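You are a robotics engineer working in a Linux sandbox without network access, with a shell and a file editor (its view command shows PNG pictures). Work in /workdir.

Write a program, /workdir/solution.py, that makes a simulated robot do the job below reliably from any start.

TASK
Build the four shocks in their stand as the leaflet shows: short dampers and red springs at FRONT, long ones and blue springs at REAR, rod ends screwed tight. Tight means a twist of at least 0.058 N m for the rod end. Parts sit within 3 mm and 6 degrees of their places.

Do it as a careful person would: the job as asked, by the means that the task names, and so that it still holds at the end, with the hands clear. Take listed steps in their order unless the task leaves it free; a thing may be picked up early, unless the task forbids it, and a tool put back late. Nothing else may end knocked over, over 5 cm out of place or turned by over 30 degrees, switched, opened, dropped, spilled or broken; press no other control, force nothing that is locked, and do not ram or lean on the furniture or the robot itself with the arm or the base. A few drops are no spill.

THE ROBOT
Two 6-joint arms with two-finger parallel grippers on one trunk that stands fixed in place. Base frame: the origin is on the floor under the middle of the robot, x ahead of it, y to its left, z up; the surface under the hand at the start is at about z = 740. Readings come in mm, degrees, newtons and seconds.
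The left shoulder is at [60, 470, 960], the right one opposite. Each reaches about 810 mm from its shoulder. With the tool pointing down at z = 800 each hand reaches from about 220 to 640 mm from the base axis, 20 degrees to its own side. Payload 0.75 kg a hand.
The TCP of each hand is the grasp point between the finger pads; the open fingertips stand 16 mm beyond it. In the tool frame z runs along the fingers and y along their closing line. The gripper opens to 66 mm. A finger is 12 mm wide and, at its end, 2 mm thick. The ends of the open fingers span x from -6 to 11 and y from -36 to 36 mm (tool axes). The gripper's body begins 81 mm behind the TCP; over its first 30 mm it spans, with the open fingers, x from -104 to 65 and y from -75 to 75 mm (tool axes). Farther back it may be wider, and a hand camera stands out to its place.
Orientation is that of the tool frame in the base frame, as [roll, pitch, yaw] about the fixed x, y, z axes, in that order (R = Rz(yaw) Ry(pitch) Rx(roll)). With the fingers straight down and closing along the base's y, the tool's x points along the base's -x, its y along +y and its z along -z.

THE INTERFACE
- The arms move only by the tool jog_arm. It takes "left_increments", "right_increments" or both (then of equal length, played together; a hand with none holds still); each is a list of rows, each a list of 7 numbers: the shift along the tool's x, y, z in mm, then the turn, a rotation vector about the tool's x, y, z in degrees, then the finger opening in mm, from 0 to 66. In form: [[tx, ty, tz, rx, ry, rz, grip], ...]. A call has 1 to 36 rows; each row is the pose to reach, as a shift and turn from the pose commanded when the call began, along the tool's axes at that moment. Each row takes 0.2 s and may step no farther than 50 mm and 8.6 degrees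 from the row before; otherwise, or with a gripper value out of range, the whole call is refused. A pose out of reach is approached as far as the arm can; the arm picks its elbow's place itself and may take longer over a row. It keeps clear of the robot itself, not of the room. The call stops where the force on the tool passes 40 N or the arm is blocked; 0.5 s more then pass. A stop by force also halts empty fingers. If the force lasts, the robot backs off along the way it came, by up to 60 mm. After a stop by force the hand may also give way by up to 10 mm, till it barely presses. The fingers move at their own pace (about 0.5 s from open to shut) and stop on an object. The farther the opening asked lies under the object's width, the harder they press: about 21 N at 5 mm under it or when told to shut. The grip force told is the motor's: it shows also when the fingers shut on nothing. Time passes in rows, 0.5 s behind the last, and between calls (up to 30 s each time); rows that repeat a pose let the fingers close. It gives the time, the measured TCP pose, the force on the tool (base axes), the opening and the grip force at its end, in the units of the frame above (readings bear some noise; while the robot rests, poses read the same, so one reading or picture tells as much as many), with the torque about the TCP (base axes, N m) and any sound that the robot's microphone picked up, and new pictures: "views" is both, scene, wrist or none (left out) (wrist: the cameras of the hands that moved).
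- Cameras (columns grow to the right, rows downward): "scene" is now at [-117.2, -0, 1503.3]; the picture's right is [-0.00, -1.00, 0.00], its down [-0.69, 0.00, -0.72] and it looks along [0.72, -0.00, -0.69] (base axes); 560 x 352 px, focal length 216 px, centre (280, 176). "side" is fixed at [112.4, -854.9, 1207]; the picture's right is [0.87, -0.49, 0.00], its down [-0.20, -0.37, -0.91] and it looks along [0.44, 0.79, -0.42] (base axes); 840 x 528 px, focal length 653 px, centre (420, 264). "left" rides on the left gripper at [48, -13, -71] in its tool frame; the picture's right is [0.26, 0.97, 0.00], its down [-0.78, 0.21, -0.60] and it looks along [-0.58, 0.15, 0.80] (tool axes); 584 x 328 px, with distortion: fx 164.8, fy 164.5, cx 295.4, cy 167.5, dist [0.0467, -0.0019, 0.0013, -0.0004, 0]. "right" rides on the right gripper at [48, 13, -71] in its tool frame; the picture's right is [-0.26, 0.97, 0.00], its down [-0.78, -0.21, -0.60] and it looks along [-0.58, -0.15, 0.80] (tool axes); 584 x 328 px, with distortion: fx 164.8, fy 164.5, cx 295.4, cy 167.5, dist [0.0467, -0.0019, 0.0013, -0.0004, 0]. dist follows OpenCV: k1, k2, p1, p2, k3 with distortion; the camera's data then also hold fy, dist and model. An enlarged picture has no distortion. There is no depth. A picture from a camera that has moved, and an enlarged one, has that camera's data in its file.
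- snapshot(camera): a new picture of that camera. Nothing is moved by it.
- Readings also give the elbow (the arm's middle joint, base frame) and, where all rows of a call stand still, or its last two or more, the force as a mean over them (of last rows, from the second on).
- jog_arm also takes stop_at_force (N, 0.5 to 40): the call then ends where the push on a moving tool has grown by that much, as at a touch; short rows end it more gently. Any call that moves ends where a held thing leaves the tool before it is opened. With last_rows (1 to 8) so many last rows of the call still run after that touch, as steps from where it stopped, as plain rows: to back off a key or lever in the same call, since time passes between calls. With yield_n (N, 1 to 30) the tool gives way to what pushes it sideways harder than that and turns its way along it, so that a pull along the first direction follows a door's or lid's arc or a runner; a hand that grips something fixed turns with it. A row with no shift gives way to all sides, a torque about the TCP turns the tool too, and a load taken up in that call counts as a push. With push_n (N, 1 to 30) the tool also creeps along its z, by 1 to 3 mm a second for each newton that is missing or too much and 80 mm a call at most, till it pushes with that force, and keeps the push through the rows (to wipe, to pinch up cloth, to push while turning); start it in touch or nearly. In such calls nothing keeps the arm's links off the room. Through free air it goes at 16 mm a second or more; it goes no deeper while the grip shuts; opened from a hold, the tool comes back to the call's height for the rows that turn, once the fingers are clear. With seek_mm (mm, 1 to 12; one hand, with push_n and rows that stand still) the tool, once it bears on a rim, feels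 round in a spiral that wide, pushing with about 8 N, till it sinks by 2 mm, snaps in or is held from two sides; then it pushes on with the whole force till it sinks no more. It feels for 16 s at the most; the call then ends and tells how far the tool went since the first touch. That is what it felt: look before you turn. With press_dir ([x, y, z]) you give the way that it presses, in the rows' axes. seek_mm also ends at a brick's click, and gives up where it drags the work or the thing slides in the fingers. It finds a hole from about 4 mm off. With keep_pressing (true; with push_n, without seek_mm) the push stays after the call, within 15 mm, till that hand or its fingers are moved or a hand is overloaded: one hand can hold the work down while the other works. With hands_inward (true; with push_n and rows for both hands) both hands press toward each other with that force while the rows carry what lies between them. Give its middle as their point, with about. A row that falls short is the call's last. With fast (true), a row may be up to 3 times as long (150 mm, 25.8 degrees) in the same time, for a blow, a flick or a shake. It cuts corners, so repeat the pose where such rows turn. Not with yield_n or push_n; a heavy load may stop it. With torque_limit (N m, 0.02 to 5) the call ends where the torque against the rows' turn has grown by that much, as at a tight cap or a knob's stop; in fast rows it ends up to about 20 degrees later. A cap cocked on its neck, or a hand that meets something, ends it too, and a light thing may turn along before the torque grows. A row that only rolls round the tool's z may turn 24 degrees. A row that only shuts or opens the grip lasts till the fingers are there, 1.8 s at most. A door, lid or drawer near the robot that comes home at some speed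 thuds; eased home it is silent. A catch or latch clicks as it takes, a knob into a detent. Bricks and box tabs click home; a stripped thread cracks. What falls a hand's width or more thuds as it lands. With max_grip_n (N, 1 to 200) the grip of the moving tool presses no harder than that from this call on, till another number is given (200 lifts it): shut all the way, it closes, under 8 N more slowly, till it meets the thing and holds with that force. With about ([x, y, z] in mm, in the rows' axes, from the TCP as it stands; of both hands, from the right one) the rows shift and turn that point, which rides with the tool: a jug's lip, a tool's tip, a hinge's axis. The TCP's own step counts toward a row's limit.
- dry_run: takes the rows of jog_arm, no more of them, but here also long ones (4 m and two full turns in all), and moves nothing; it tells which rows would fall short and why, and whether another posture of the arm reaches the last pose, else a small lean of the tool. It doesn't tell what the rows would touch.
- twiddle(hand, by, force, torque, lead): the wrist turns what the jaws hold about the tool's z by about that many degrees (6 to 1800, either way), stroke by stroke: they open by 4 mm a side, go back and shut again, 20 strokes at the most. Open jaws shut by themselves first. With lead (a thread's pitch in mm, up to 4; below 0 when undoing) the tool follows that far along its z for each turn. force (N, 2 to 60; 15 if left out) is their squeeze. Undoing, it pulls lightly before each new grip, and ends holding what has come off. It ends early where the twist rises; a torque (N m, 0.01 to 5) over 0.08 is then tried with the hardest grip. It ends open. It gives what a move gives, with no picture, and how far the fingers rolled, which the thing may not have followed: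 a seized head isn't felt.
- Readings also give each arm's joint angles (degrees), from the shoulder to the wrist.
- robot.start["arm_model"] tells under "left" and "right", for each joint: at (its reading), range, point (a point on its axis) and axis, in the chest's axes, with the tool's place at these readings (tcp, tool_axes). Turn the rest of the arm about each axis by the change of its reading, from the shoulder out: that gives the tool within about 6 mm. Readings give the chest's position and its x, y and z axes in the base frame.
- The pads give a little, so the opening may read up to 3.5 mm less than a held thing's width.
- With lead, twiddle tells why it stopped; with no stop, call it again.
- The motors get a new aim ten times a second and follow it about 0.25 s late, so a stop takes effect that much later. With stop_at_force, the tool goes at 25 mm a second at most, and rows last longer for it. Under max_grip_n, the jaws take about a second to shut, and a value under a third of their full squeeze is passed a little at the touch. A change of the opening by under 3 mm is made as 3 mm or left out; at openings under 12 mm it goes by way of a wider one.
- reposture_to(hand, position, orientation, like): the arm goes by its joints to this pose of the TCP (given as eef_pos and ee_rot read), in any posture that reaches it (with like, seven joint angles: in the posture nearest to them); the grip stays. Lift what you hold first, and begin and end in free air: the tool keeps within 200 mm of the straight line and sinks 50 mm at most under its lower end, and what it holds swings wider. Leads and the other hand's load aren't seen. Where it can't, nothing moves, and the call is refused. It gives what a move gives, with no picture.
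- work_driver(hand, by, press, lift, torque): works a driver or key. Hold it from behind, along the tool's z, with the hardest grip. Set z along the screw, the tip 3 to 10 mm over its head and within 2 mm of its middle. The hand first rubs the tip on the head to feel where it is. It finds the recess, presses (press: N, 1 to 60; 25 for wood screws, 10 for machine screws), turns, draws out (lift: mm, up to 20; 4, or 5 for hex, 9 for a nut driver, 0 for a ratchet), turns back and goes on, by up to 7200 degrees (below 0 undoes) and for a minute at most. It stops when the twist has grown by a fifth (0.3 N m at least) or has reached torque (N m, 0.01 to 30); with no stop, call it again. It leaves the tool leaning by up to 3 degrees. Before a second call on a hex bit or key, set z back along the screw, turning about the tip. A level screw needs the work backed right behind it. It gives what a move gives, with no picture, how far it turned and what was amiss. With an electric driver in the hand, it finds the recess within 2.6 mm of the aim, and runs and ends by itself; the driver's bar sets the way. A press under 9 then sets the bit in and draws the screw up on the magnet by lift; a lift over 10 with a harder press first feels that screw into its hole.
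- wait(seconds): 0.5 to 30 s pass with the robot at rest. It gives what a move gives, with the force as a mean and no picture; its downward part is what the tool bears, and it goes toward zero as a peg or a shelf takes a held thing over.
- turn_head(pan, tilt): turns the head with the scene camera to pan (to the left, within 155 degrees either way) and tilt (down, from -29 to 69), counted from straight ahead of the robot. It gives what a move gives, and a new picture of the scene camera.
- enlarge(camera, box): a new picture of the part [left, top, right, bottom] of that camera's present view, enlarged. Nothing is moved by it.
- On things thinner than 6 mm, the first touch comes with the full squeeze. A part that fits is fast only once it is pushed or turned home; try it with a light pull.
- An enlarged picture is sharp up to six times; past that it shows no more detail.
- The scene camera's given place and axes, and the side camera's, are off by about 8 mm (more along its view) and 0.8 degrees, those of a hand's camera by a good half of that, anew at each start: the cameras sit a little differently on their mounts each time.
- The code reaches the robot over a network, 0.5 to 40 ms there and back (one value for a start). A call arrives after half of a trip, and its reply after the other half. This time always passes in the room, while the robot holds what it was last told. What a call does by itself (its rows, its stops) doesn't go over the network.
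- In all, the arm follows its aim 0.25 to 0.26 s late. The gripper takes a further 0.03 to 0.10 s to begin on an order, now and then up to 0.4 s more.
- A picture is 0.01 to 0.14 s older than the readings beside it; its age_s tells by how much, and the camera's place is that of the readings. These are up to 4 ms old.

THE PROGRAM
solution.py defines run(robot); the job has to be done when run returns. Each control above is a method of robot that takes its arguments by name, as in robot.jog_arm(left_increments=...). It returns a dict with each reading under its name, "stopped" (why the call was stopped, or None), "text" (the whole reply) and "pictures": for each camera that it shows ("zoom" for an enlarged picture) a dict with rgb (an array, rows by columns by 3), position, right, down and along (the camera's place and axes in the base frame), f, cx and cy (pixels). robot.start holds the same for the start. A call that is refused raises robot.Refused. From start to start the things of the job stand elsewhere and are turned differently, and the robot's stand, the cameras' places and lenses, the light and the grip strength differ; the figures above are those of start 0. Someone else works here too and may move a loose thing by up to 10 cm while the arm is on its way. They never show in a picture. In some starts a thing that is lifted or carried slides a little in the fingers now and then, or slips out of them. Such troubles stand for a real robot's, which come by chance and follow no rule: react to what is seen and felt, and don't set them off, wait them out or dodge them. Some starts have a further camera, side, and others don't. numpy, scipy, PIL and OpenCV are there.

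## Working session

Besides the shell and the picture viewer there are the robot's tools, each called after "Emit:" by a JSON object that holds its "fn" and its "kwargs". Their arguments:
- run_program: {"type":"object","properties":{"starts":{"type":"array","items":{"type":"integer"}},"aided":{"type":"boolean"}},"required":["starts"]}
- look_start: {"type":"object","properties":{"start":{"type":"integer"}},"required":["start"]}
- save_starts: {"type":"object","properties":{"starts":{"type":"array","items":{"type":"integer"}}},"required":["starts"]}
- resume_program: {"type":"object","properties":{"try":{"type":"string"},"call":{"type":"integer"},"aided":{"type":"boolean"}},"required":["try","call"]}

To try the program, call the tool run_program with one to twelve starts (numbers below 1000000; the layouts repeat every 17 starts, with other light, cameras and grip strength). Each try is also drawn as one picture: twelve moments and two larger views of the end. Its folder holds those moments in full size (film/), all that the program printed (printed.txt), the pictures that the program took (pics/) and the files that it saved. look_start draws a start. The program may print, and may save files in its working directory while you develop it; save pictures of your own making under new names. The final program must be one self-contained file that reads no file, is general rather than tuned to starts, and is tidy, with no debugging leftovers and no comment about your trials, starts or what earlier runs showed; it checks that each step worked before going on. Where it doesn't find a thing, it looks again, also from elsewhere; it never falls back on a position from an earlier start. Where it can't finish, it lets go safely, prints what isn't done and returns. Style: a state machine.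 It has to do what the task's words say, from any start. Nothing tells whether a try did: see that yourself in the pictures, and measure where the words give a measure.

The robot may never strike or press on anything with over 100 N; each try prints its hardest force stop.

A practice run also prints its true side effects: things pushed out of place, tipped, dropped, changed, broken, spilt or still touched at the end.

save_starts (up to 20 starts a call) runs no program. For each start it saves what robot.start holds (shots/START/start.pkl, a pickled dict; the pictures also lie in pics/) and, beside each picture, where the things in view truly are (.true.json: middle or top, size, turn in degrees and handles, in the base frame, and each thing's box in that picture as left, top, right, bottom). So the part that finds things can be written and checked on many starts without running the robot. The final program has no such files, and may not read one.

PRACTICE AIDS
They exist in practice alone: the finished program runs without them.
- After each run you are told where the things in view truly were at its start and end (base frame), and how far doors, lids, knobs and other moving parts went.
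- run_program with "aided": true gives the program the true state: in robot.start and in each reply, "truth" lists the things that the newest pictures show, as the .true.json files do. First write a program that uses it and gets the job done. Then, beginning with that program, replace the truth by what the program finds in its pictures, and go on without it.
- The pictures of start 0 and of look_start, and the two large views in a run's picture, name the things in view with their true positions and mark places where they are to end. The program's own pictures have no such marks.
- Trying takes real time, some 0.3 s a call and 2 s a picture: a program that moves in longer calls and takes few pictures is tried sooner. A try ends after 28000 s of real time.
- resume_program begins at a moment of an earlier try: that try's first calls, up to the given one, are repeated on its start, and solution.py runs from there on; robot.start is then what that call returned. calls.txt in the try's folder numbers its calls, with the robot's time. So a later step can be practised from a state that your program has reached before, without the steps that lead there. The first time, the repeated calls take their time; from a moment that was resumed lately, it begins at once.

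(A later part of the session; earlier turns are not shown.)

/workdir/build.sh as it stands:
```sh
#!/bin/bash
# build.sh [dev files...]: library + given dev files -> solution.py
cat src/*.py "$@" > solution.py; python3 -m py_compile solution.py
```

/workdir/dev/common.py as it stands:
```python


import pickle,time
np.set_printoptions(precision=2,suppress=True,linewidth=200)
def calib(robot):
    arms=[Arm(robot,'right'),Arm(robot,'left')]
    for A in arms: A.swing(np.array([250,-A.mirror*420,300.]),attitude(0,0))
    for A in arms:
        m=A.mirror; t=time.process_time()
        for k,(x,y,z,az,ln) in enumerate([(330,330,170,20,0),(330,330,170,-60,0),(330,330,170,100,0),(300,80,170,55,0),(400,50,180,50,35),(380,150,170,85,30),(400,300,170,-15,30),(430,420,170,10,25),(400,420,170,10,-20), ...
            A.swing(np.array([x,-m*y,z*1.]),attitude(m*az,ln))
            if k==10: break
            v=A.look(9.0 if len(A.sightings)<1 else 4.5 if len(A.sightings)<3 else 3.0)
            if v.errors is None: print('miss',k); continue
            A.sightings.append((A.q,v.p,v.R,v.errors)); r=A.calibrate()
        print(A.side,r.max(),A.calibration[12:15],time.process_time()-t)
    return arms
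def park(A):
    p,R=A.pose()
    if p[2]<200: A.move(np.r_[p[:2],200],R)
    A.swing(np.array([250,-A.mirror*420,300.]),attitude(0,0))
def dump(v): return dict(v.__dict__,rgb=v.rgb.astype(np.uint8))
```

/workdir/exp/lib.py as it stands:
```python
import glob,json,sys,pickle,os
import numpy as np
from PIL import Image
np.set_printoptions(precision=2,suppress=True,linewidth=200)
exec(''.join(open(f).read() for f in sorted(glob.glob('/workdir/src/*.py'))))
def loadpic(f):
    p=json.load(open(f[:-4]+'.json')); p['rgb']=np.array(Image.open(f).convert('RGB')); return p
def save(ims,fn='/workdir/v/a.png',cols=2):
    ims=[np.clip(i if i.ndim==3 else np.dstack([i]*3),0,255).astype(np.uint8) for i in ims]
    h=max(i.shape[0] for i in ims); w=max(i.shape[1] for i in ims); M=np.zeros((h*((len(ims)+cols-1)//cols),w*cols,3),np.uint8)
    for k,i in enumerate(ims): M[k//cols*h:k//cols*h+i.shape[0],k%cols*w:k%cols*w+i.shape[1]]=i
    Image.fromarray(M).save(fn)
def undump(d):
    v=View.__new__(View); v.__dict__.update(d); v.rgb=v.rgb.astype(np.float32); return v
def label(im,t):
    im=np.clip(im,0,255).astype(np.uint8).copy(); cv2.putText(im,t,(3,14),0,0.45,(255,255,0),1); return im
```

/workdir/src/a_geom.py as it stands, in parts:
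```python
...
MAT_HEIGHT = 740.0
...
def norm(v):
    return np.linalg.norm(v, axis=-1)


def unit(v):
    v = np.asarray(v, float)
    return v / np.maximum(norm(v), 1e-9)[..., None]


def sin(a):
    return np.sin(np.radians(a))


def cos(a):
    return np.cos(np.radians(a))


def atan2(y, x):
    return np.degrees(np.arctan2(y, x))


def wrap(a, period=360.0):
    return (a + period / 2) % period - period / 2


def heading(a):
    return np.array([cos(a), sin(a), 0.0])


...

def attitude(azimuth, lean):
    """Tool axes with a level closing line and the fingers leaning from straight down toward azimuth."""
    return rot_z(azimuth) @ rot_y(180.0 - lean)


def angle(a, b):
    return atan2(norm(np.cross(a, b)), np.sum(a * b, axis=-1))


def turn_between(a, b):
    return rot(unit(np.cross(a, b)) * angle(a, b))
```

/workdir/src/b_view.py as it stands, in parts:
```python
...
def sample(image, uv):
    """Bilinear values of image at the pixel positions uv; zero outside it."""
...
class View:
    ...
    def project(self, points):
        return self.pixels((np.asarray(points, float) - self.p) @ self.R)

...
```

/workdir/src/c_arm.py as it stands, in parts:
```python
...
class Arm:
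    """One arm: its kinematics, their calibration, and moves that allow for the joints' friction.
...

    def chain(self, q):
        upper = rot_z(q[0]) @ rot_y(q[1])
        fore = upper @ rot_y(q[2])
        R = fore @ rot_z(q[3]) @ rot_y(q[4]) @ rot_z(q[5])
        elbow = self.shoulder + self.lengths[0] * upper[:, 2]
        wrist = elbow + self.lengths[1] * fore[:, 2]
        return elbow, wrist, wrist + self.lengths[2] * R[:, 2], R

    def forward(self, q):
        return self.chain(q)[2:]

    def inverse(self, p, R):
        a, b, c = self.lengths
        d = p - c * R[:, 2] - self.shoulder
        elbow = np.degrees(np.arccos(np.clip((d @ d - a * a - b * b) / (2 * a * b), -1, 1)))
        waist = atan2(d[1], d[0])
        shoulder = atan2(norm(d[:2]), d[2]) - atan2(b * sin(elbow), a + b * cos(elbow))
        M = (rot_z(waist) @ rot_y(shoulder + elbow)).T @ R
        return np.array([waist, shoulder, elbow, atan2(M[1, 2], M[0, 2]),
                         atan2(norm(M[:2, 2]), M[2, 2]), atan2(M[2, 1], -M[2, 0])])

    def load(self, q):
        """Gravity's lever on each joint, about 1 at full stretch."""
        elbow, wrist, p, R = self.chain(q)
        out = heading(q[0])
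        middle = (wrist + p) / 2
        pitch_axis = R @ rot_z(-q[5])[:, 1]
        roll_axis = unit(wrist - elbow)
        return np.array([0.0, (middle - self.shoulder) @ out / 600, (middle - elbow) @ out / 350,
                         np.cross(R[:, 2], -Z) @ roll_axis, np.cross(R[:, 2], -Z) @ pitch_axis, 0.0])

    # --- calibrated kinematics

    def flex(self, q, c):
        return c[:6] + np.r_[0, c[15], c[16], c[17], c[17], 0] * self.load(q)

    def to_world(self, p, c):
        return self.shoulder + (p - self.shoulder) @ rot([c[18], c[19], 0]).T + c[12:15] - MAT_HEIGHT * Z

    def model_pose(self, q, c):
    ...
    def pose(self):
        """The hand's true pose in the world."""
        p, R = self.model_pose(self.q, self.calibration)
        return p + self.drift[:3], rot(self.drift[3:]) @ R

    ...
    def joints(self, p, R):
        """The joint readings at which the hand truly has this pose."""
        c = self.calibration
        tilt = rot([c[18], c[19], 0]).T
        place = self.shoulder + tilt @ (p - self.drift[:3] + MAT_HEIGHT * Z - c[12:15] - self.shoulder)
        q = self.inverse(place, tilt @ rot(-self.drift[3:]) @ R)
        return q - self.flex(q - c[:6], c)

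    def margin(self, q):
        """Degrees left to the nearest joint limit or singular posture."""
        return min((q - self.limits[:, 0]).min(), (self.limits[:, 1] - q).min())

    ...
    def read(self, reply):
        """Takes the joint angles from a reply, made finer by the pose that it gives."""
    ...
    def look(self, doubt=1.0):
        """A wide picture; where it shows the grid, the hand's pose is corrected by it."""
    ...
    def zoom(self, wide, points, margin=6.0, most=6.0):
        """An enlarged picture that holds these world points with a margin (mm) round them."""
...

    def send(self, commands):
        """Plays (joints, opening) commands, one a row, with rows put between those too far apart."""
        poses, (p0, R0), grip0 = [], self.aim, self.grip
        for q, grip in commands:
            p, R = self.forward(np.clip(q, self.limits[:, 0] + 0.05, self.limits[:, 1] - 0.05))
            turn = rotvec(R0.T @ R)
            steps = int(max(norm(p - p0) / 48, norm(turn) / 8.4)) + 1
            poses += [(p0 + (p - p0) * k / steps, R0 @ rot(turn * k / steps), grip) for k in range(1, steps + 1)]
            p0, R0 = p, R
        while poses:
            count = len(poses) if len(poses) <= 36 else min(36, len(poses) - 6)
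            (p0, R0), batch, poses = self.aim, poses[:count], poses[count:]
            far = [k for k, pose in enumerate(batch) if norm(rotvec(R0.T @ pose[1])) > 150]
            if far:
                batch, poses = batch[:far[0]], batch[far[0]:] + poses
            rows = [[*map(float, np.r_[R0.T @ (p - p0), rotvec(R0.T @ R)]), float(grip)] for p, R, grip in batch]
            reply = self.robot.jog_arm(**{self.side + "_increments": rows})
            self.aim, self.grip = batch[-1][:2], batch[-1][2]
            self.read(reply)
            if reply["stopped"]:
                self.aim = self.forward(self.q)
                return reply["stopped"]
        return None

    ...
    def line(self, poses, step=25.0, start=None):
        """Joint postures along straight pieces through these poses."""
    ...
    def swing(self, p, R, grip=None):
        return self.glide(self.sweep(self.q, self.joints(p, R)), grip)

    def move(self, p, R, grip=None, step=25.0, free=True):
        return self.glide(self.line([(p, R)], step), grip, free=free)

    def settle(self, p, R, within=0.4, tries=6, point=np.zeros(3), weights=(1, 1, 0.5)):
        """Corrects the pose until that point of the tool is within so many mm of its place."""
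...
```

View /workdir/v/a.png

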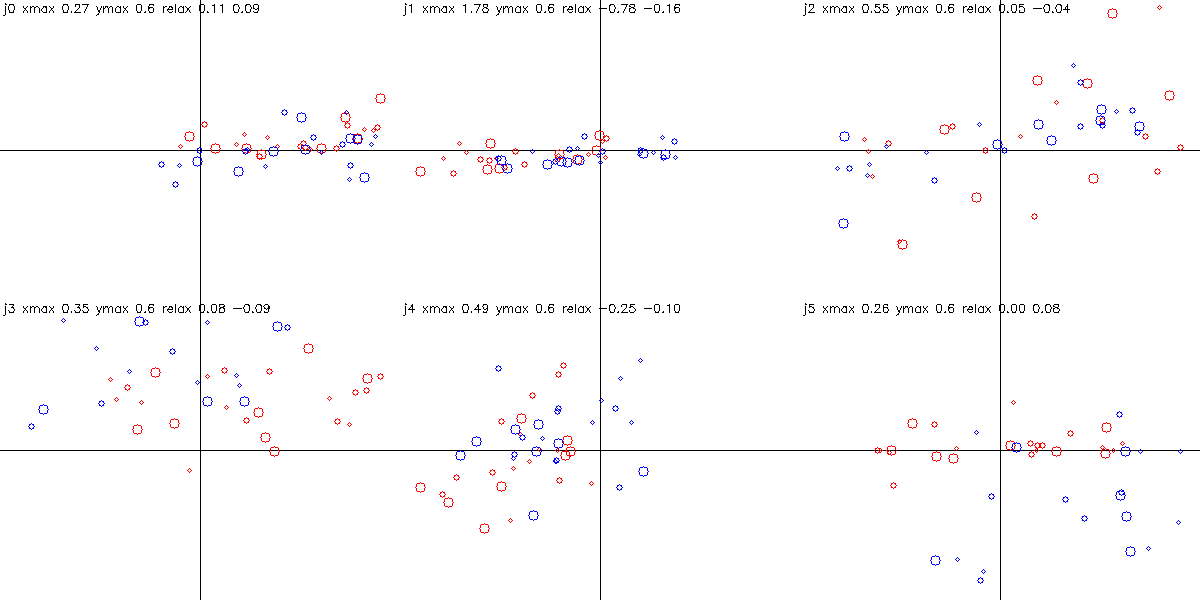

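```bash
cd /workdir && python3 - <<'E'
s=open('src/a_geom.py').read()
a=s.index('def heading(a):'); b=s.index('def attitude(')
s=s[:a]+'''def dot(a, b):
    return np.sum(a * b, axis=-1)


def stack(*columns):
    return np.stack(np.broadcast_arrays(*columns), -1).astype(float)


def heading(a):
    return stack(cos(a), sin(a), 0)


def rot(vector):
    return Rotation.from_rotvec(np.radians(vector)).as_matrix()


def rotvec(R):
    return np.degrees(Rotation.from_matrix(R).as_rotvec())


def rot_z(a):
    c, s = cos(a), sin(a)
    return stack(c, -s, 0, s, c, 0, 0, 0, 1).reshape(np.shape(a) + (3, 3))


def rot_y(a):
    c, s = cos(a), sin(a)
    return stack(c, 0, s, 0, 1, 0, -s, 0, c).reshape(np.shape(a) + (3, 3))


'''+s[b:]
s=s.replace("np.sum(a * b, axis=-1))\n\n\ndef turn","dot(a, b))\n\n\ndef turn")
open('src/a_geom.py','w').write(s)

s=open('src/c_arm.py').read()
a=s.index('    def chain(self, q):'); b=s.index('    # --- calibrated kinematics')
s=s[:a]+'''    def chain(self, q):
        upper = rot_z(q[..., 0]) @ rot_y(q[..., 1])
        fore = upper @ rot_y(q[..., 2])
        R = fore @ rot_z(q[..., 3]) @ rot_y(q[..., 4]) @ rot_z(q[..., 5])
        elbow = self.shoulder + self.lengths[0] * upper[..., 2]
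        wrist = elbow + self.lengths[1] * fore[..., 2]
        return elbow, wrist, wrist + self.lengths[2] * R[..., 2], R

    def forward(self, q):
        return self.chain(q)[2:]

    def inverse(self, p, R):
        a, b, c = self.lengths
        d = p - c * R[..., 2] - self.shoulder
        elbow = np.degrees(np.arccos(np.clip((dot(d, d) - a * a - b * b) / (2 * a * b), -1, 1)))
        waist = atan2(d[..., 1], d[..., 0])
        shoulder = atan2(norm(d[..., :2]), d[..., 2]) - atan2(b * sin(elbow), a + b * cos(elbow))
        M = (rot_z(waist) @ rot_y(shoulder + elbow)).mT @ R
        return stack(waist, shoulder, elbow, atan2(M[..., 1, 2], M[..., 0, 2]),
                     atan2(norm(M[..., :2, 2]), M[..., 2, 2]), atan2(M[..., 2, 1], -M[..., 2, 0]))

    def load(self, q):
        """Gravity's lever on each joint, about 1 at full stretch."""
        elbow, wrist, p, R = self.chain(q)
        out, middle, moment = heading(q[..., 0]), (wrist + p) / 2, np.cross(R[..., 2], -Z)
        return stack(0, dot(middle - self.shoulder, out) / 600, dot(middle - elbow, out) / 350,
                     dot(moment, unit(wrist - elbow)), dot(moment, (R @ rot_z(-q[..., 5]))[..., 1]), 0)

'''+s[b:]
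s=s.replace("place = self.shoulder + tilt @ (p - self.drift[:3] + MAT_HEIGHT * Z - c[12:15] - self.shoulder)","place = self.shoulder + (p - self.drift[:3] + MAT_HEIGHT * Z - c[12:15] - self.shoulder) @ tilt.T")
s=s.replace("return min((q - self.limits[:, 0]).min(), (self.limits[:, 1] - q).min())","return np.minimum(q - self.limits[:, 0], self.limits[:, 1] - q).min(-1)")
s=s.replace(".T\n        place",".T\n        place").replace("reply = self.robot.jog_arm(**{self.side + \"_increments\": rows})","reply = self.robot.jog_arm(**{self.side + \"_increments\": rows}, **options)").replace("def send(self, commands):","def send(self, commands, **options):")
open('src/c_arm.py','w').write(s)
E
cat > dev/t3.py <<'E'
def run(robot):
    A=Arm(robot,'right'); A.swing(np.array([500,-50,190.]),attitude(44,25)); OUT={}
    def jog(rows,**k):
        r=robot.jog_arm(right_increments=[[*map(float,x),66.] for x in rows],**k); A.read(r); return A.q
    def series(name,n,rows):
        OUT[name]=np.array([A.q]+[jog(rows) for k in range(n)])
        d=np.diff(OUT[name],axis=0)[n//3:]; print(name,'mean',np.round(d.mean(0)*100),'sd',np.round(d.std(0)*100))
    e=np.eye(6)
    series('still',9,[0*e[0]])
    series('y.1',45,[0.1*e[1]])
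    series('y.25',18,[0.25*e[1]])
    series('y.5',18,[0.5*e[1]])
    series('y1',18,[1*e[1]])
    series('y1ramp',18,[0.1*k*e[1] for k in range(1,11)])
    series('y-1',18,[-1*e[1]])
    series('roll.1',18,[0.1*e[5]])
    series('roll1',18,[1*e[5]])
    series('pitch.05',24,[np.r_[200*np.radians(.05),0,0,0,.05,0]])
    series('pitch.2',18,[np.r_[200*np.radians(.2),0,0,0,.2,0]])
    series('pitch-.2',18,[np.r_[-200*np.radians(.2),0,0,0,-.2,0]])
    series('zigzag',24,[2*e[1],0*e[1]])
    series('zigzagsmall',24,[.2*e[1],0*e[1]])
    pickle.dump(OUT,open('log.pkl','wb'))
E
./build.sh dev/common.py dev/t3.py
```

```text
(no output)
```

Emit:
{"fn": "run_program", "kwargs": {"starts": [0]}}

```text
start 0: the program ran to its end; ended at 257 s after 289 calls; force stops 0; side effects: none; picture: runs/009_start0/film.png
truly, at the start (base frame, mm): short damper middle [596.0, 191.0, 801.0], turned -100.0 degrees; red spring middle [484.0, 225.0, 769.0], turned -122.0 degrees; spring cup middle [481.0, -481.0, 747.0], turned -16.0 degrees; short damper middle [597.0, 287.0, 801.0], turned -93.0 degrees; red spring middle [359.0, 242.0, 769.0], turned -51.0 degrees; spring cup middle [553.0, -74.0, 747.0], turned 103.0 degrees; long damper middle [596.0, 239.0, 809.0], turned -86.0 degrees; blue spring middle [400.0, 164.0, 777.0], turned 67.0 degrees; spring cup middle [305.0, -265.0, 747.0], turned -77.0 degrees; long damper middle [595.0, 143.0, 809.0], turned -79.0 degrees; blue spring middle [509.0, 155.0, 777.0], turned 105.0 degrees; spring cup middle [447.0, -57.0, 747.0], turned -5.0 degrees; rod end middle [545.0, -289.0, 766.0], turned -97.0 degrees; rod end middle [549.0, -331.0, 766.0], turned -87.0 degrees; rod end middle [553.0, -372.0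, 766.0], turned -77.0 degrees; rod end middle [579.0, -476.0, 745.0], turned -148.0 degrees
truly, at the end (base frame, mm): short damper middle [596.0, 191.0, 801.0], turned -100.0 degrees; red spring middle [484.0, 225.0, 769.0], turned -122.0 degrees; spring cup middle [481.0, -481.0, 747.0], turned -16.0 degrees; short damper middle [597.0, 287.0, 801.0], turned -93.0 degrees; red spring middle [359.0, 242.0, 769.0], turned -51.0 degrees; spring cup middle [553.0, -74.0, 747.0], turned 103.0 degrees; long damper middle [596.0, 239.0, 809.0], turned -86.0 degrees; blue spring middle [400.0, 164.0, 777.0], turned 67.0 degrees; spring cup middle [305.0, -265.0, 747.0], turned -77.0 degrees; long damper middle [595.0, 143.0, 809.0], turned -79.0 degrees; blue spring middle [509.0, 155.0, 777.0], turned 105.0 degrees; spring cup middle [447.0, -57.0, 747.0], turned -5.0 degrees; rod end middle [545.0, -289.0, 766.0], turned -97.0 degrees; rod end middle [549.0, -331.0, 766.0], turned -87.0 degrees; rod end middle [553.0, -372.0, 766.0], turned -77.0 degrees; rod end middle [579.0, -476.0, 745.0], turned -148.0 degrees
still mean [ 0. -0.  1. -0.  1. -1.] sd [0. 1. 1. 0. 1. 2.]
y.1 mean [ 1. -0. -1. -1.  0.  1.] sd [2. 2. 3. 1. 3. 4.]
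y.25 mean [ 2. -0.  2. -1. -1.  2.] sd [3. 1. 6. 2. 3. 5.]
y.5 mean [ 5. -0. -0. -3.  0.  7.] sd [5. 2. 1. 3. 1. 5.]
y1 mean [11.  0. -2. -6.  2. 13.] sd [2. 2. 3. 2. 3. 3.]
y1ramp mean [11.  1. -4. -5.  1. 13.] sd [4. 1. 6. 3. 4. 4.]
y-1 mean [-11.   0.   2.   6.  -1. -14.] sd [ 7.  2.  5.  4.  5. 10.]
roll.1 mean [ 0. -0. -0. -0. -0. 10.] sd [ 0.  1.  2.  1.  2. 13.]
roll1 mean [ -0.  -0.   4.  -1.  -2. 102.] sd [ 1.  1. 10.  9. 22. 15.]
pitch.05 mean [-0. -0.  5.  2.  3.  0.] sd [ 1.  3. 14.  5. 18.  1.]
pitch.2 mean [ 1. -0.  1.  8. 20. -3.] sd [ 2.  1.  5.  9. 17. 12.]
pitch-.2 mean [ -1.   0.  -1.  -8. -18.   4.] sd [ 5.  2.  5. 13. 19. 12.]
zigzag mean [-0.  0.  0. -0. -1.  0.] sd [1. 2. 9. 1. 3. 1.]
zigzagsmall mean [ 0.  0.  0. -1.  0.  0.] sd [1. 0. 0. 2. 1. 1.]
```

```bash
cd /workdir && cat > /tmp/a.py <<'E'
exec(open('/workdir/exp/lib.py').read())
O=pickle.load(open('runs/009_start0/log.pkl','rb'))
def sh(n,j): print(n,j,' '.join('%d'%x for x in np.round(np.diff(O[n][:,j])*100)))
for n in ('y.1','y.25','y.5','y1','y1ramp','y-1','zigzag'): sh(n,0)
for n in ('roll.1','roll1'): sh(n,5)
sh('roll1',4);sh('roll1',2)
for n in ('pitch.05','pitch.2','pitch-.2'): sh(n,4); sh(n,2)
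E
python3 /tmp/a.py
```

```text
y.1 0 0 4 12 1 2 -1 1 1 4 10 1 0 4 0 0 3 1 1 1 0 0 5 2 1 0 0 0 0 0 1 1 0 1 0 -2 4 1 1 2 0 1 1 0 7 1
y.25 0 12 1 0 0 0 1 1 0 1 6 9 1 1 1 0 1 1 1
y.5 0 8 1 6 7 14 6 0 1 13 4 1 13 4 4 3 3 4 14
y1 0 11 13 8 7 11 7 16 8 11 13 15 10 10 12 10 9 11 8
y1ramp 0 17 18 6 10 5 14 15 8 10 9 9 12 19 4 13 7 15 5
y-1 0 1 1 0 -9 -4 -18 -24 -8 -14 -6 -5 -15 -12 -18 0 -20 -3 -13
zigzag 0 0 -1 1 1 -1 1 0 1 -1 -3 0 -1 0 -2 -1 -1 0 4 -1 1 0 -1 0 0
roll.1 5 0 -19 0 19 0 9 0 10 38 0 0 0 29 0 4 28 10 0
roll1 5 124 97 132 51 89 98 125 104 102 103 79 88 132 109 81 92 109 100
roll1 4 1 -1 0 -2 -1 -8 -1 1 1 -2 29 -30 -2 0 21 -56 2 18
roll1 2 -1 -1 2 0 1 7 2 0 0 1 0 -2 -3 0 1 32 16 -2
pitch.05 4 0 -1 20 0 0 0 0 1 0 53 15 -2 -16 1 0 -34 1 1 -1 -1 0 1 -7 29
pitch.05 2 -3 -1 -7 -3 -1 -1 0 2 0 2 -25 1 9 2 0 34 3 4 2 3 0 2 41 -1
pitch.2 4 0 29 3 101 6 -14 25 1 38 22 6 38 5 -2 31 17 2 50
pitch.2 2 -2 -4 1 -50 -4 9 2 12 8 -9 -3 -2 -1 3 -2 0 7 0
pitch-.2 4 17 1 0 -47 -12 -12 7 -8 -42 -13 -43 -6 -41 0 -34 1 -39 0
pitch-.2 2 -15 -6 -13 2 -2 -4 -2 -15 -5 -3 8 2 1 0 -4 -2 2 0
```

```bash
cd /workdir
cat > src/d_parts.py <<'E'
# ---------------------------------------------------------------- the parts and the gripper

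def ring(radius, z, count=32):
    a = np.arange(count) * 360.0 / count
    return stack(radius * cos(a), radius * sin(a), z)


def lathe(*profile):
    """Corner points of a convex turned piece with these (radius, height) steps."""
    return np.concatenate([ring(radius, z) for radius, z in profile])


def eye(radius, thickness, z):
    """Corner points of a disc on edge, with its bore along x."""
    return lathe((radius, -thickness / 2), (radius, thickness / 2))[:, ::-1] + z * Z


def block(xs, ys, zs, step):
    """Points over the surface of a box."""
    axes = [np.linspace(low, high, int((high - low) / step) + 2) for low, high in (xs, ys, zs)]
    points = np.stack(np.meshgrid(*axes), -1).reshape(-1, 3)
    return points[((points == points.min(0)) | (points == points.max(0))).any(1)]


PAD = np.array([2.7, 0.0, 11.0])    # middle of the fingertips' pads in the tool frame
FINGER = np.array([[-68, -30, 26, 5, 31], [-40, -27, 26, 4, 29], [-20, -18, 18, 3, 19],
                   [0, -9, 12, 1, 9], [16, -2, 8, 0, 2]], float)    # z, x from, x to, y from, y to
HAND = [((-40, 30), (-76, 76), (-108, -68)), ((-45, 28), (-32, 32), (-240, -108)),
        ((-117, -55), (-28, 28), (-152, -92)), ((40, 70), (-24, 24), (-88, -60))]
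HAND_POINTS = np.concatenate([block(*box, step=18) for box in HAND])


def finger_points(gap, zs=(16, 12, 7, 1, -6, -14, -22, -31, -40, -54, -68)):
    x0, x1, y0, y1 = (np.interp(zs, FINGER[:, 0], column) for column in FINGER.T[1:])
    finger = np.concatenate([stack(x, y + gap / 2, zs) for x in (x0, (x0 + x1) / 2, x1) for y in (y0, y1)])
    return finger, finger * [1, -1, 1]


def gripper_points(gap):
    return np.concatenate([*finger_points(gap), HAND_POINTS])


class Part:
    """A part with its foot at p and its axis along R's z; an eye's bore runs along R's x."""

    def __init__(self, kind, long, p, R=np.eye(3)):
        self.kind, self.long, self.p, self.R = kind, long, np.array(p, float), R
        extra = 16.0 * long
        # Outline as (radius, top) steps, height and width at which it is gripped, and the opening for that.
        self.steps, self.waist, self.width, self.opening = {
            "damper": ([(13, 24), (9.5, 66 + extra), (2.5, 108 + extra)], 54 + extra, 19, 34),
            "spring": ([(12.5, 58 + extra)], 42 + extra, 25, 38),
            "cup": ([(12.5, 7.5), (9.5, 14)], 8.0, 25, 38),
            "rod end": ([(7, 25)], 18.0, 8, 24)}[kind]
        self.height = self.steps[-1][1]

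    def at(self, height):
        return self.p + height * self.R[:, 2]

    def upright(self):
        return self.R[2, 2] > 0.9

    def posts(self):
        """The part as upright posts: rows of x, y, radius and top."""
        if self.upright():
            return [[*self.at(top)[:2], radius, self.at(top)[2]] for radius, top in self.steps]
        rows = []
        for height in np.linspace(3, self.height - 3, int(self.height / 9) + 1):
            radius = next(radius for radius, top in self.steps if top >= height)
            rows.append([*self.at(height)[:2], radius, self.at(height)[2] + radius])
        return rows


class Obstacles:
    """Everything on the mat as upright posts and slabs; higher is always clearer."""

    def __init__(self, posts, slabs):
        self.posts, self.slabs = np.array(posts, float).reshape(-1, 4), slabs

    def ceiling(self):
        return max(self.posts[:, 3].max(initial=0), 60.0) + 14

    def clearance(self, points):
        """The least distance from each set of points to an obstacle."""
        points = points.astype(np.float32)
        low, high = points.reshape(-1, 3).min(0) - 30, points.reshape(-1, 3).max(0) + 30
        x, y, z = np.moveaxis(points, -1, 0)
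        least = np.full(points.shape[:-2], 30.0)

        def distance(aside, above):
            outside = np.hypot(np.maximum(aside, 0), np.maximum(above, 0))
            return (outside + np.minimum(np.maximum(aside, above), 0)).min(-1)

        for px, py, radius, top in self.posts.astype(np.float32):
            if low[0] < px < high[0] and low[1] < py < high[1] and low[2] < top:
                least = np.minimum(least, distance(np.hypot(x - px, y - py) - radius, z - top))
        for middle, yaw, half, top, slope in self.slabs:
            u, v = np.moveaxis((points[..., :2] - middle[:2]) @ rot_z(yaw)[:2, :2], -1, 0)
            aside = np.maximum(np.abs(u - slope * z) - half[0], np.abs(v) - half[1])
            least = np.minimum(least, distance(aside, z - top))
        return least


E
cat > src/e_plan.py <<'E'
# ---------------------------------------------------------------- grasp planning

TILTS = np.arange(-35.0, 61.0, 5.0)
SPINS = np.arange(-180.0, 180.0, 7.5)
NEVER = 1000.0


def hand_pose(p, R, height, spin, tilt):
    """The tool's pose with its pads that high on the axis of a part at (p, R)."""
    tool = R @ attitude(spin, tilt)
    return p + height * R[:, 2] - tool @ PAD, tool


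def posture_cost(arm, p, R):
    """Grows as the arm nears a joint limit, full stretch or a straight wrist."""
    q = arm.joints(p, R)
    room = stack(arm.margin(q) / 10, (q[..., 2] - 12) / 24, (q[..., 4] - 12) / 18).min(-1)
    return np.where(room > 0.15, 10 * np.clip(1 - room, 0, 1) ** 2, NEVER) + np.abs(q[..., 3]) / 90


def access_cost(arm, obstacles, p, R, lift, gap, allowed=True):
    """Cost of coming straight down by lift to each pose and working there with that opening."""
    cost = np.where(allowed, np.max([posture_cost(arm, p + h * Z, R) for h in np.linspace(0, lift, 4)], 0), NEVER)
    fit = cost < NEVER
    if fit.any():
        points = gripper_points(gap) @ R[fit].mT + p[fit][:, None]
        floor = points[..., 2] - np.where(gripper_points(gap)[:, 2] > 5, -6.0, 1.0)
        room = np.minimum(obstacles.clearance(points), floor.min(1))
        cost[fit] += np.where(room > 1.0, 14 * np.clip(1 - room / 8, 0, 1) ** 2, NEVER)
    return cost


def grasp_costs(arm, obstacles, part, p, R, gap, tilts=TILTS, allowed=True):
    """Cost by tilt and spin of holding the part at the pose (p, R), from and back to clear height."""
    hand_p, hand_R = hand_pose(p, R, part.waist, SPINS[None], tilts[:, None])
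    level = np.abs(hand_R[..., 2, 1]) < 0.2
    return access_cost(arm, obstacles, hand_p, hand_R, max(obstacles.ceiling() - p[2], 20), gap, level & allowed)


E
cat > dev/t4.py <<'E'
def truth_parts(robot,names):
    return robot
def run(robot):
    Rr,L=calib(robot); P={}
    sh=np.array([0,0,-740.])
    parts=[Part('damper',l,[x,y,7],rot_z(a+90)) for l,x,y,a in [(0,596,191,-100),(0,597,287,-93),(1,596,239,-86),(1,595,143,-79)]]
    parts+=[Part('spring',l,[x,y,0]) for l,x,y in [(0,484,225),(0,359,242),(1,400,164),(1,509,155)]]
    parts+=[Part('cup',0,[x,y,0]) for x,y in [(481,-481),(553,-74),(305,-265),(447,-57)]]
    parts+=[Part('rod end',0,[x,y,14],rot_z(a+90)) for x,y,a in [(545,-289,-97),(549,-331,-87),(553,-372,-77)]]
    slabs=[(np.array([506,-43]),0,(20,125),22,0),(np.array([596,215]),0,(20,100),20,0),(np.array([549,-351]),5,(18,90),14,0),(np.array([740,0]),0,(50,200),300,0.3)]
    def obst(ex): return Obstacles([r for p in parts if p is not ex for r in p.posts()],slabs)
    def grip(A,g): 
        r=robot.jog_arm(**{A.side+'_increments':[[0,0,0,0,0,0,float(g)]]*3}); A.grip=g; A.read(r); return A.gap
    def pick(A,part,tilts,allowed=True):
        t=time.process_time(); c=grasp_costs(A,obst(part),part,part.p,part.R,part.opening,np.array(tilts,float),allowed); i,j=np.unravel_index(c.argmin(),c.shape)
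        p,R=hand_pose(part.p,part.R,part.waist,SPINS[j],tilts[i]); print(part.kind,c.min(),SPINS[j],tilts[i],time.process_time()-t)
        A.swing(p+(145-part.p[2])*Z,R,part.opening); A.move(p+25*Z,R); w=A.look(); P[part.kind+'_pre']=dump(A.zoom(w,[part.at(0),part.at(part.height)]))
        print('err',A.settle(p,R,1.0,3)); w=A.look(); P[part.kind+'_at']=dump(A.zoom(w,[part.at(part.waist)],20))
        print('gap',grip(A,0)); A.move(p+(145-part.p[2])*Z,R); w=A.look(); P[part.kind+'_heldw']=dump(w)
        pp,RR=A.pose(); P[part.kind+'_held']=dump(A.zoom(w,[pp+RR@PAD],20))
        return R.T@(part.p-p),R.T@part.R,p,R
    def show(A,B,seat,name,poses,hs):
        # A holds, B looks
        m=B.mirror
        B.swing(np.array([330,-m*60,95.]),attitude(m*100,45)); w=B.look()
        for k,(pos,az,ln) in enumerate(poses):
            R=attitude(az,ln); A.swing(np.array(pos,float)-R@seat[0],R); A.look(); pp,RR=A.pose(); foot=pp+RR@seat[0]; ax=(RR@seat[1])[:,2]
            for i,(h0,h1) in enumerate(hs): P['%s%d_%d'%(name,k,i)]=dict(dump(B.zoom(w,[foot+h0*ax,foot+h1*ax],12)),foot=foot,axes=RR@seat[1])
    def putback(A,p,R,part):
        A.swing(p+(145-part.p[2])*Z,R); A.move(p+10*Z,R); A.settle(p+10*Z,R,0.7,4); A.move(p-2*Z,R); grip(A,part.opening); A.move(p+(145-part.p[2])*Z,R)
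    s=pick(Rr,parts[10],[20]); show(Rr,L,s,'cup',[((330,-10,200),110,20),((330,-10,170),90,55),((330,-10,200),90,70)],[(0,14)]); park(L); putback(Rr,*s[2:],parts[10])
    s=pick(Rr,parts[13],[15],np.abs(wrap(SPINS,90))<1); show(Rr,L,s,'end',[((330,-10,200),110,15),((330,-10,170),90,55),((330,-10,200),90,70)],[(0,25)]); park(L); putback(Rr,*s[2:],parts[13]); park(Rr)
    s=pick(L,parts[1],[20]); show(L,Rr,s,'damper',[((330,50,100),-20,20),((330,50,100),-110,20),((330,50,40),-20,20)],[(0,108),(0,25),(60,85),(85,108)]); park(Rr); putback(L,*s[2:],parts[1])
    pickle.dump(P,open('log.pkl','wb'))
E
./build.sh dev/common.py dev/t4.py
```

```text
(no output)
```

Emit:
{"fn": "run_program", "kwargs": {"starts": [0]}}

```text
start 0: the program ran to its end; ended at 290 s after 162 calls; force stops 0; side effects: none; picture: runs/010_start0/film.png
truly, at the start (base frame, mm): short damper middle [596.0, 191.0, 801.0], turned -100.0 degrees; red spring middle [484.0, 225.0, 769.0], turned -122.0 degrees; spring cup middle [481.0, -481.0, 747.0], turned -16.0 degrees; short damper middle [597.0, 287.0, 801.0], turned -93.0 degrees; red spring middle [359.0, 242.0, 769.0], turned -51.0 degrees; spring cup middle [553.0, -74.0, 747.0], turned 103.0 degrees; long damper middle [596.0, 239.0, 809.0], turned -86.0 degrees; blue spring middle [400.0, 164.0, 777.0], turned 67.0 degrees; spring cup middle [305.0, -265.0, 747.0], turned -77.0 degrees; long damper middle [595.0, 143.0, 809.0], turned -79.0 degrees; blue spring middle [509.0, 155.0, 777.0], turned 105.0 degrees; spring cup middle [447.0, -57.0, 747.0], turned -5.0 degrees; rod end middle [545.0, -289.0, 766.0], turned -97.0 degrees; rod end middle [549.0, -331.0, 766.0], turned -87.0 degrees; rod end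 middle [553.0, -372.0, 766.0], turned -77.0 degrees; rod end middle [579.0, -476.0, 745.0], turned -148.0 degrees
truly, at the end (base frame, mm): short damper middle [595.0, 191.0, 801.0], turned -99.0 degrees; red spring middle [484.0, 225.0, 769.0], turned -122.0 degrees; spring cup middle [481.0, -481.0, 747.0], turned -16.0 degrees; short damper middle [594.0, 286.0, 801.0], turned -90.0 degrees; red spring middle [359.0, 242.0, 769.0], turned -51.0 degrees; spring cup middle [553.0, -74.0, 747.0], turned 103.0 degrees; long damper middle [595.0, 238.0, 809.0], turned -85.0 degrees; blue spring middle [400.0, 164.0, 777.0], turned 67.0 degrees; spring cup middle [306.0, -263.0, 747.0], turned -91.0 degrees; long damper middle [595.0, 142.0, 809.0], turned -78.0 degrees; blue spring middle [509.0, 155.0, 777.0], turned 105.0 degrees; spring cup middle [447.0, -57.0, 747.0], turned -5.0 degrees; rod end middle [542.0, -289.0, 766.0], turned -96.0 degrees; rod end middle [606.0, -394.0, 745.0], turned -39.0 degrees; rod end middle [551.0, -372.0, 766.0], turned -75.0 degrees; rod end middle [579.0, -476.0, 745.0], turned -148.0 degrees
right 1.3563231108501874 [-1.36  1.3   1.55] 2.7676538
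left 1.3004267941813734 [-2.48  1.02  0.98] 2.745519312
cup 0.16668685404955957 -105.0 20 0.006616714999999829
err 1.4962075588575867
gap 23.9
rod end 0.0471619778431617 0.0 15 0.003638872999999876
err 1.2665398977367097
gap 12.7
damper 0.08336456321276002 -30.0 20 0.006843615000000192
err 4.488043585234666
gap 18.2
```

```bash
cd /workdir && cat > /tmp/a.py <<'E'
exec(open('/workdir/exp/lib.py').read())
P=pickle.load(open('runs/010_start0/log.pkl','rb'))
ks=[k for k in P if not k.endswith('w') and 'damper' not in k]
save([label(cv2.resize(P[k]['rgb'][::-1,::-1],None,fx=.8,fy=.8,interpolation=cv2.INTER_AREA),k) for k in ks],cols=3)
ks=[k for k in P if not k.endswith('w') and 'damper' in k]
save([label(cv2.resize(P[k]['rgb'][::-1,::-1],None,fx=.8,fy=.8,interpolation=cv2.INTER_AREA),k) for k in ks],'v/b.png',cols=4)
E
python3 /tmp/a.py
```

```text
(no output)
```

View /workdir/v/a.png

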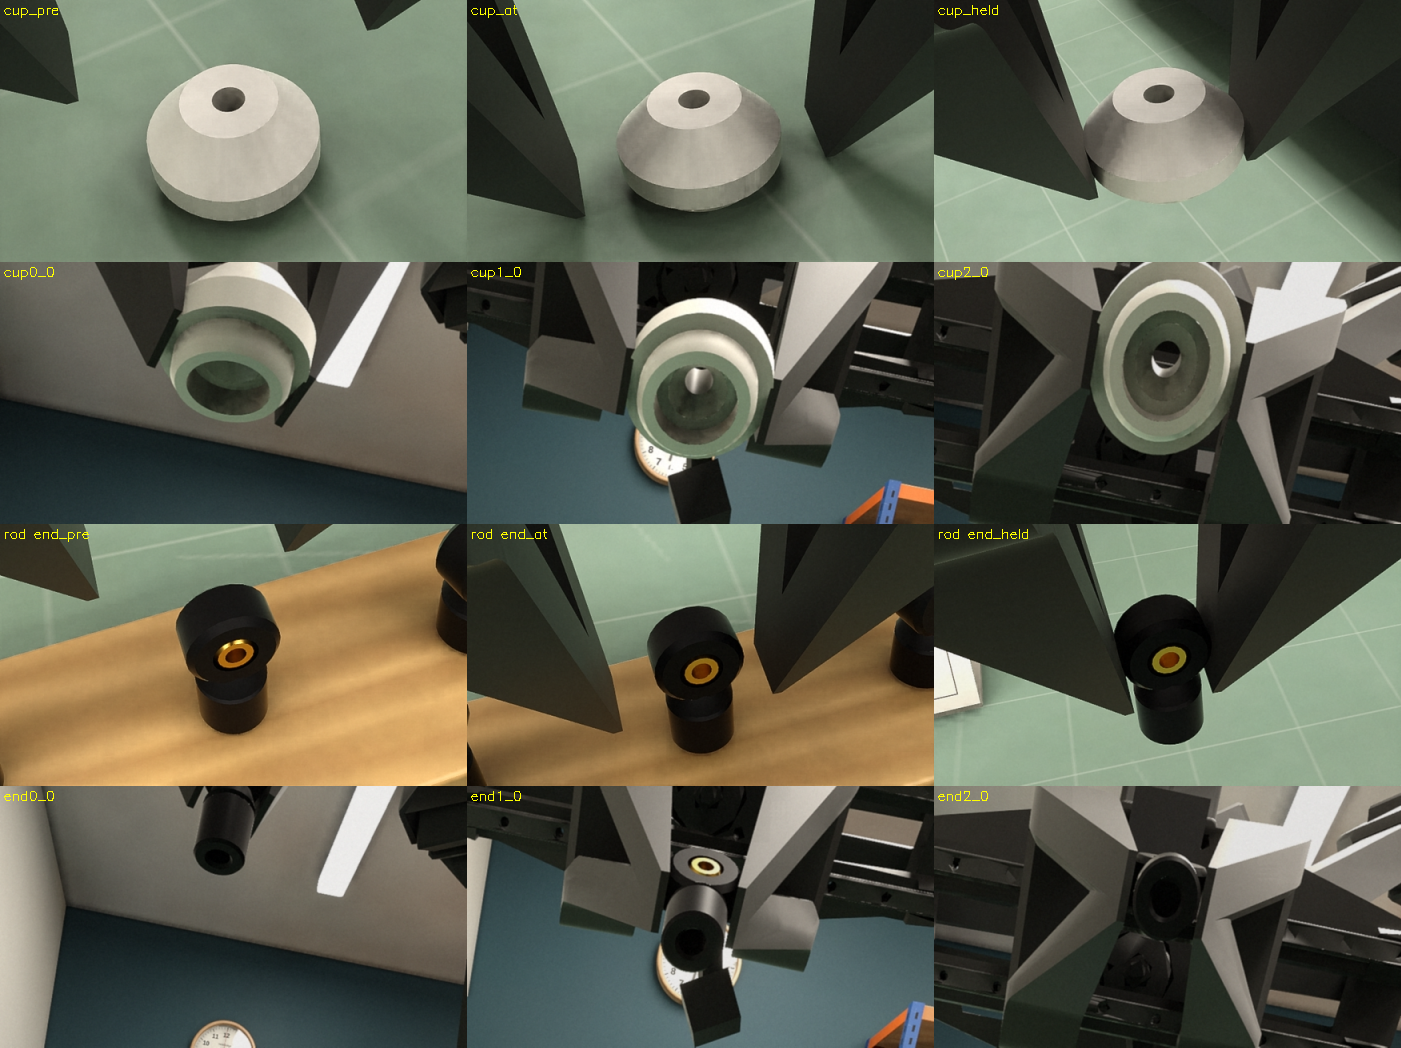

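View /workdir/v/b.png

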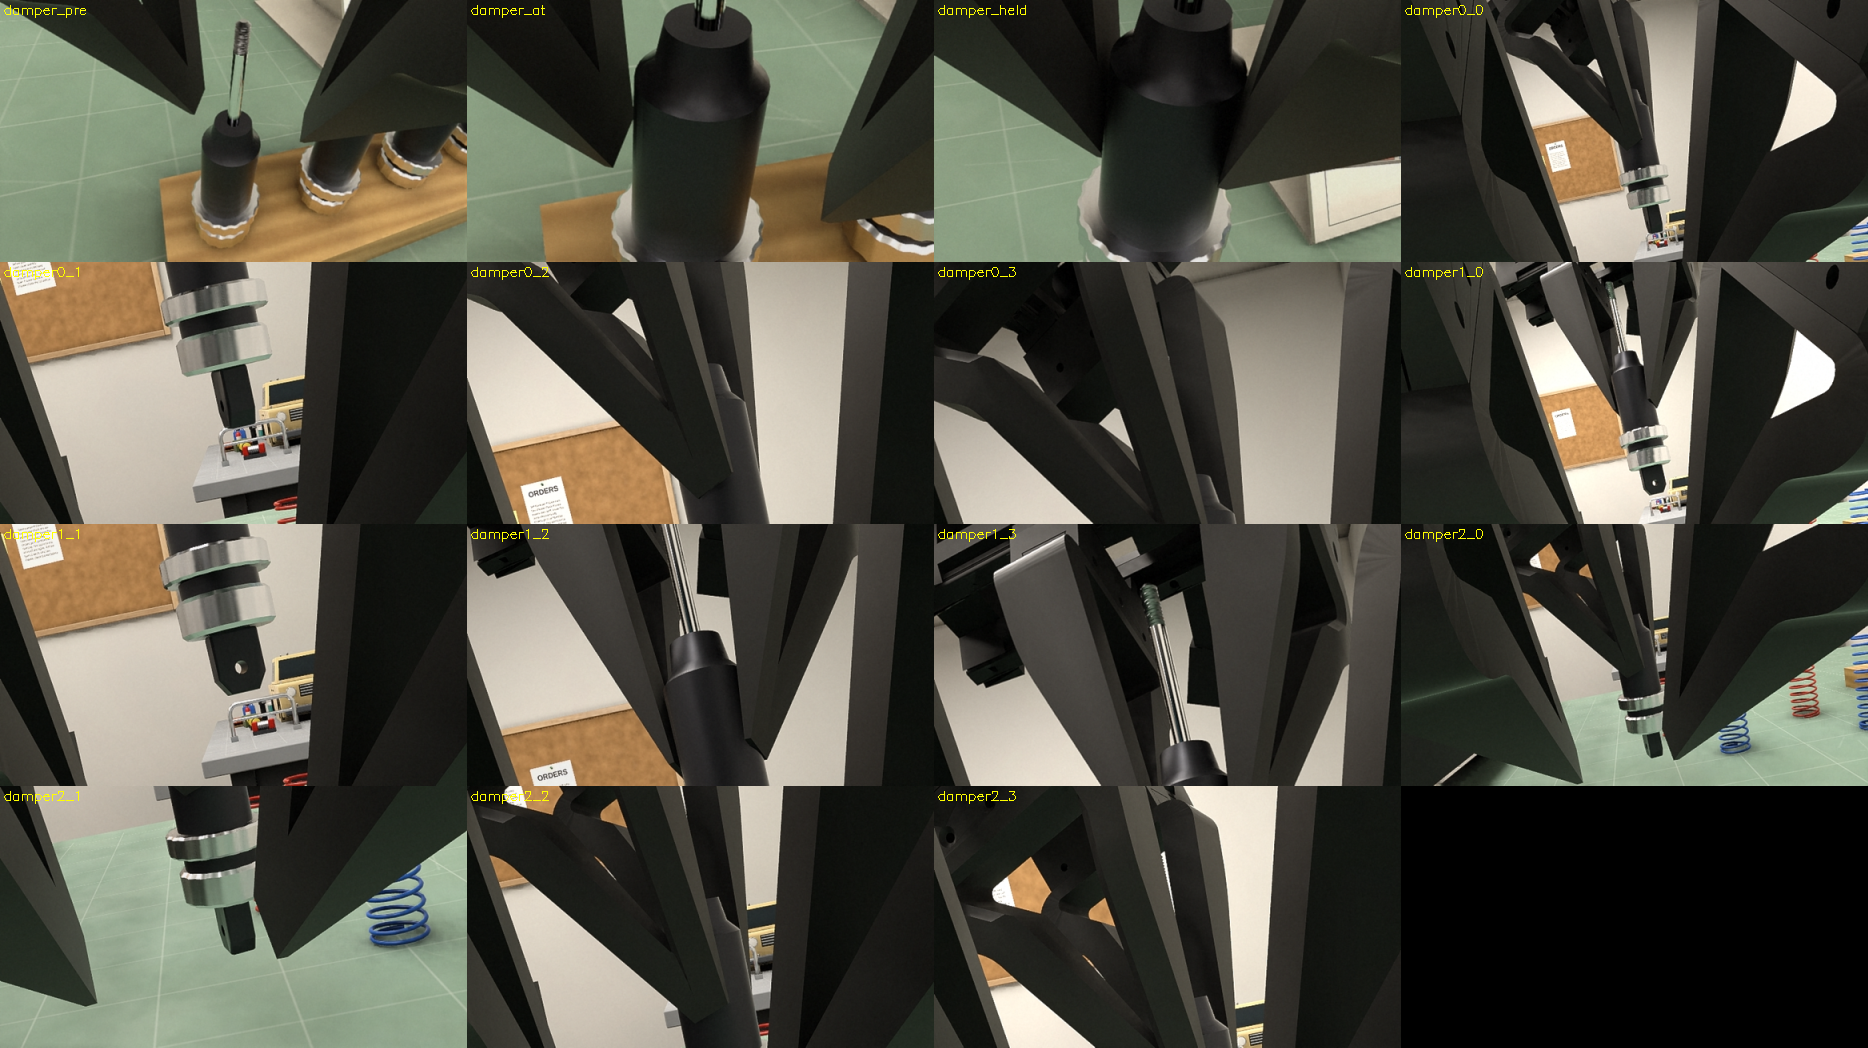

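```bash
cd /workdir && cat >> exp/lib.py <<'E'
def rectify(v,foot,axis,w,z0,z1,s=12,gain=1.0):
    side=unit(np.cross(foot+axis*(z0+z1)/2-v.p,axis)); us=np.arange(-w,w,1/s); zs=np.arange(z1,z0,-1/s)
    I=np.clip(255*(np.clip(sample(v.rgb,v.project(foot+us[None,:,None]*side+zs[:,None,None]*axis)),0,255)/255)**gain,0,255).astype(np.uint8).copy()
    for z in range(int(z0)+1,int(z1)):
        r=int((z1-z)*s); cv2.line(I,(0,r),(16 if z%5==0 else 7,r),(255,255,0))
        if z%5==0: cv2.putText(I,str(z),(18,r+4),0,.4,(255,255,0)); I[r,45::6]=(255,0,0)
    for u in range(-int(w),int(w)):
        c=int((u+w)*s); cv2.line(I,(c,0),(c,16 if u%5==0 else 7),(255,255,0))
        if u%5==0: I[::6,c]=(255,0,0)
    return I
E
cat > /tmp/a.py <<'E'
exec(open('/workdir/exp/lib.py').read())
P=pickle.load(open('runs/010_start0/log.pkl','rb')); ims=[]
for k,z0,z1 in [('damper2_1',-4,42),('damper1_1',-4,42),('damper1_2',45,91),('damper1_3',66,112),('cup0_0',-15,25),('end0_0',-15,25),('end1_0',-15,30)]:
    v=undump(P[k]); ims.append(rectify(v,P[k]['foot'],P[k]['axes'][:,2],18,z0,z1,gain=0.55)); print(k,90-angle(unit(v.p-P[k]['foot']-P[k]['axes'][:,2]*(z0+z1)/2),P[k]['axes'][:,2]))
Q=pickle.load(open('runs/008_start0/log.pkl','rb'))[0]; v=undump(Q['lyingb0']); ims.append(rectify(v,np.array([579,-476,5])-12.5*heading(-148+90),heading(-148+90),18,-8,34,gain=.55))
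save(ims,cols=4)
E
python3 /tmp/a.py
```

```text
damper2_1 13.900926487713392
damper1_1 -3.824291315356689
damper1_2 -17.467521640103115
damper1_3 -22.826217199654835
cup0_0 -30.72611731016761
end0_0 -32.141701655847626
end1_0 -60.993704684964825
```

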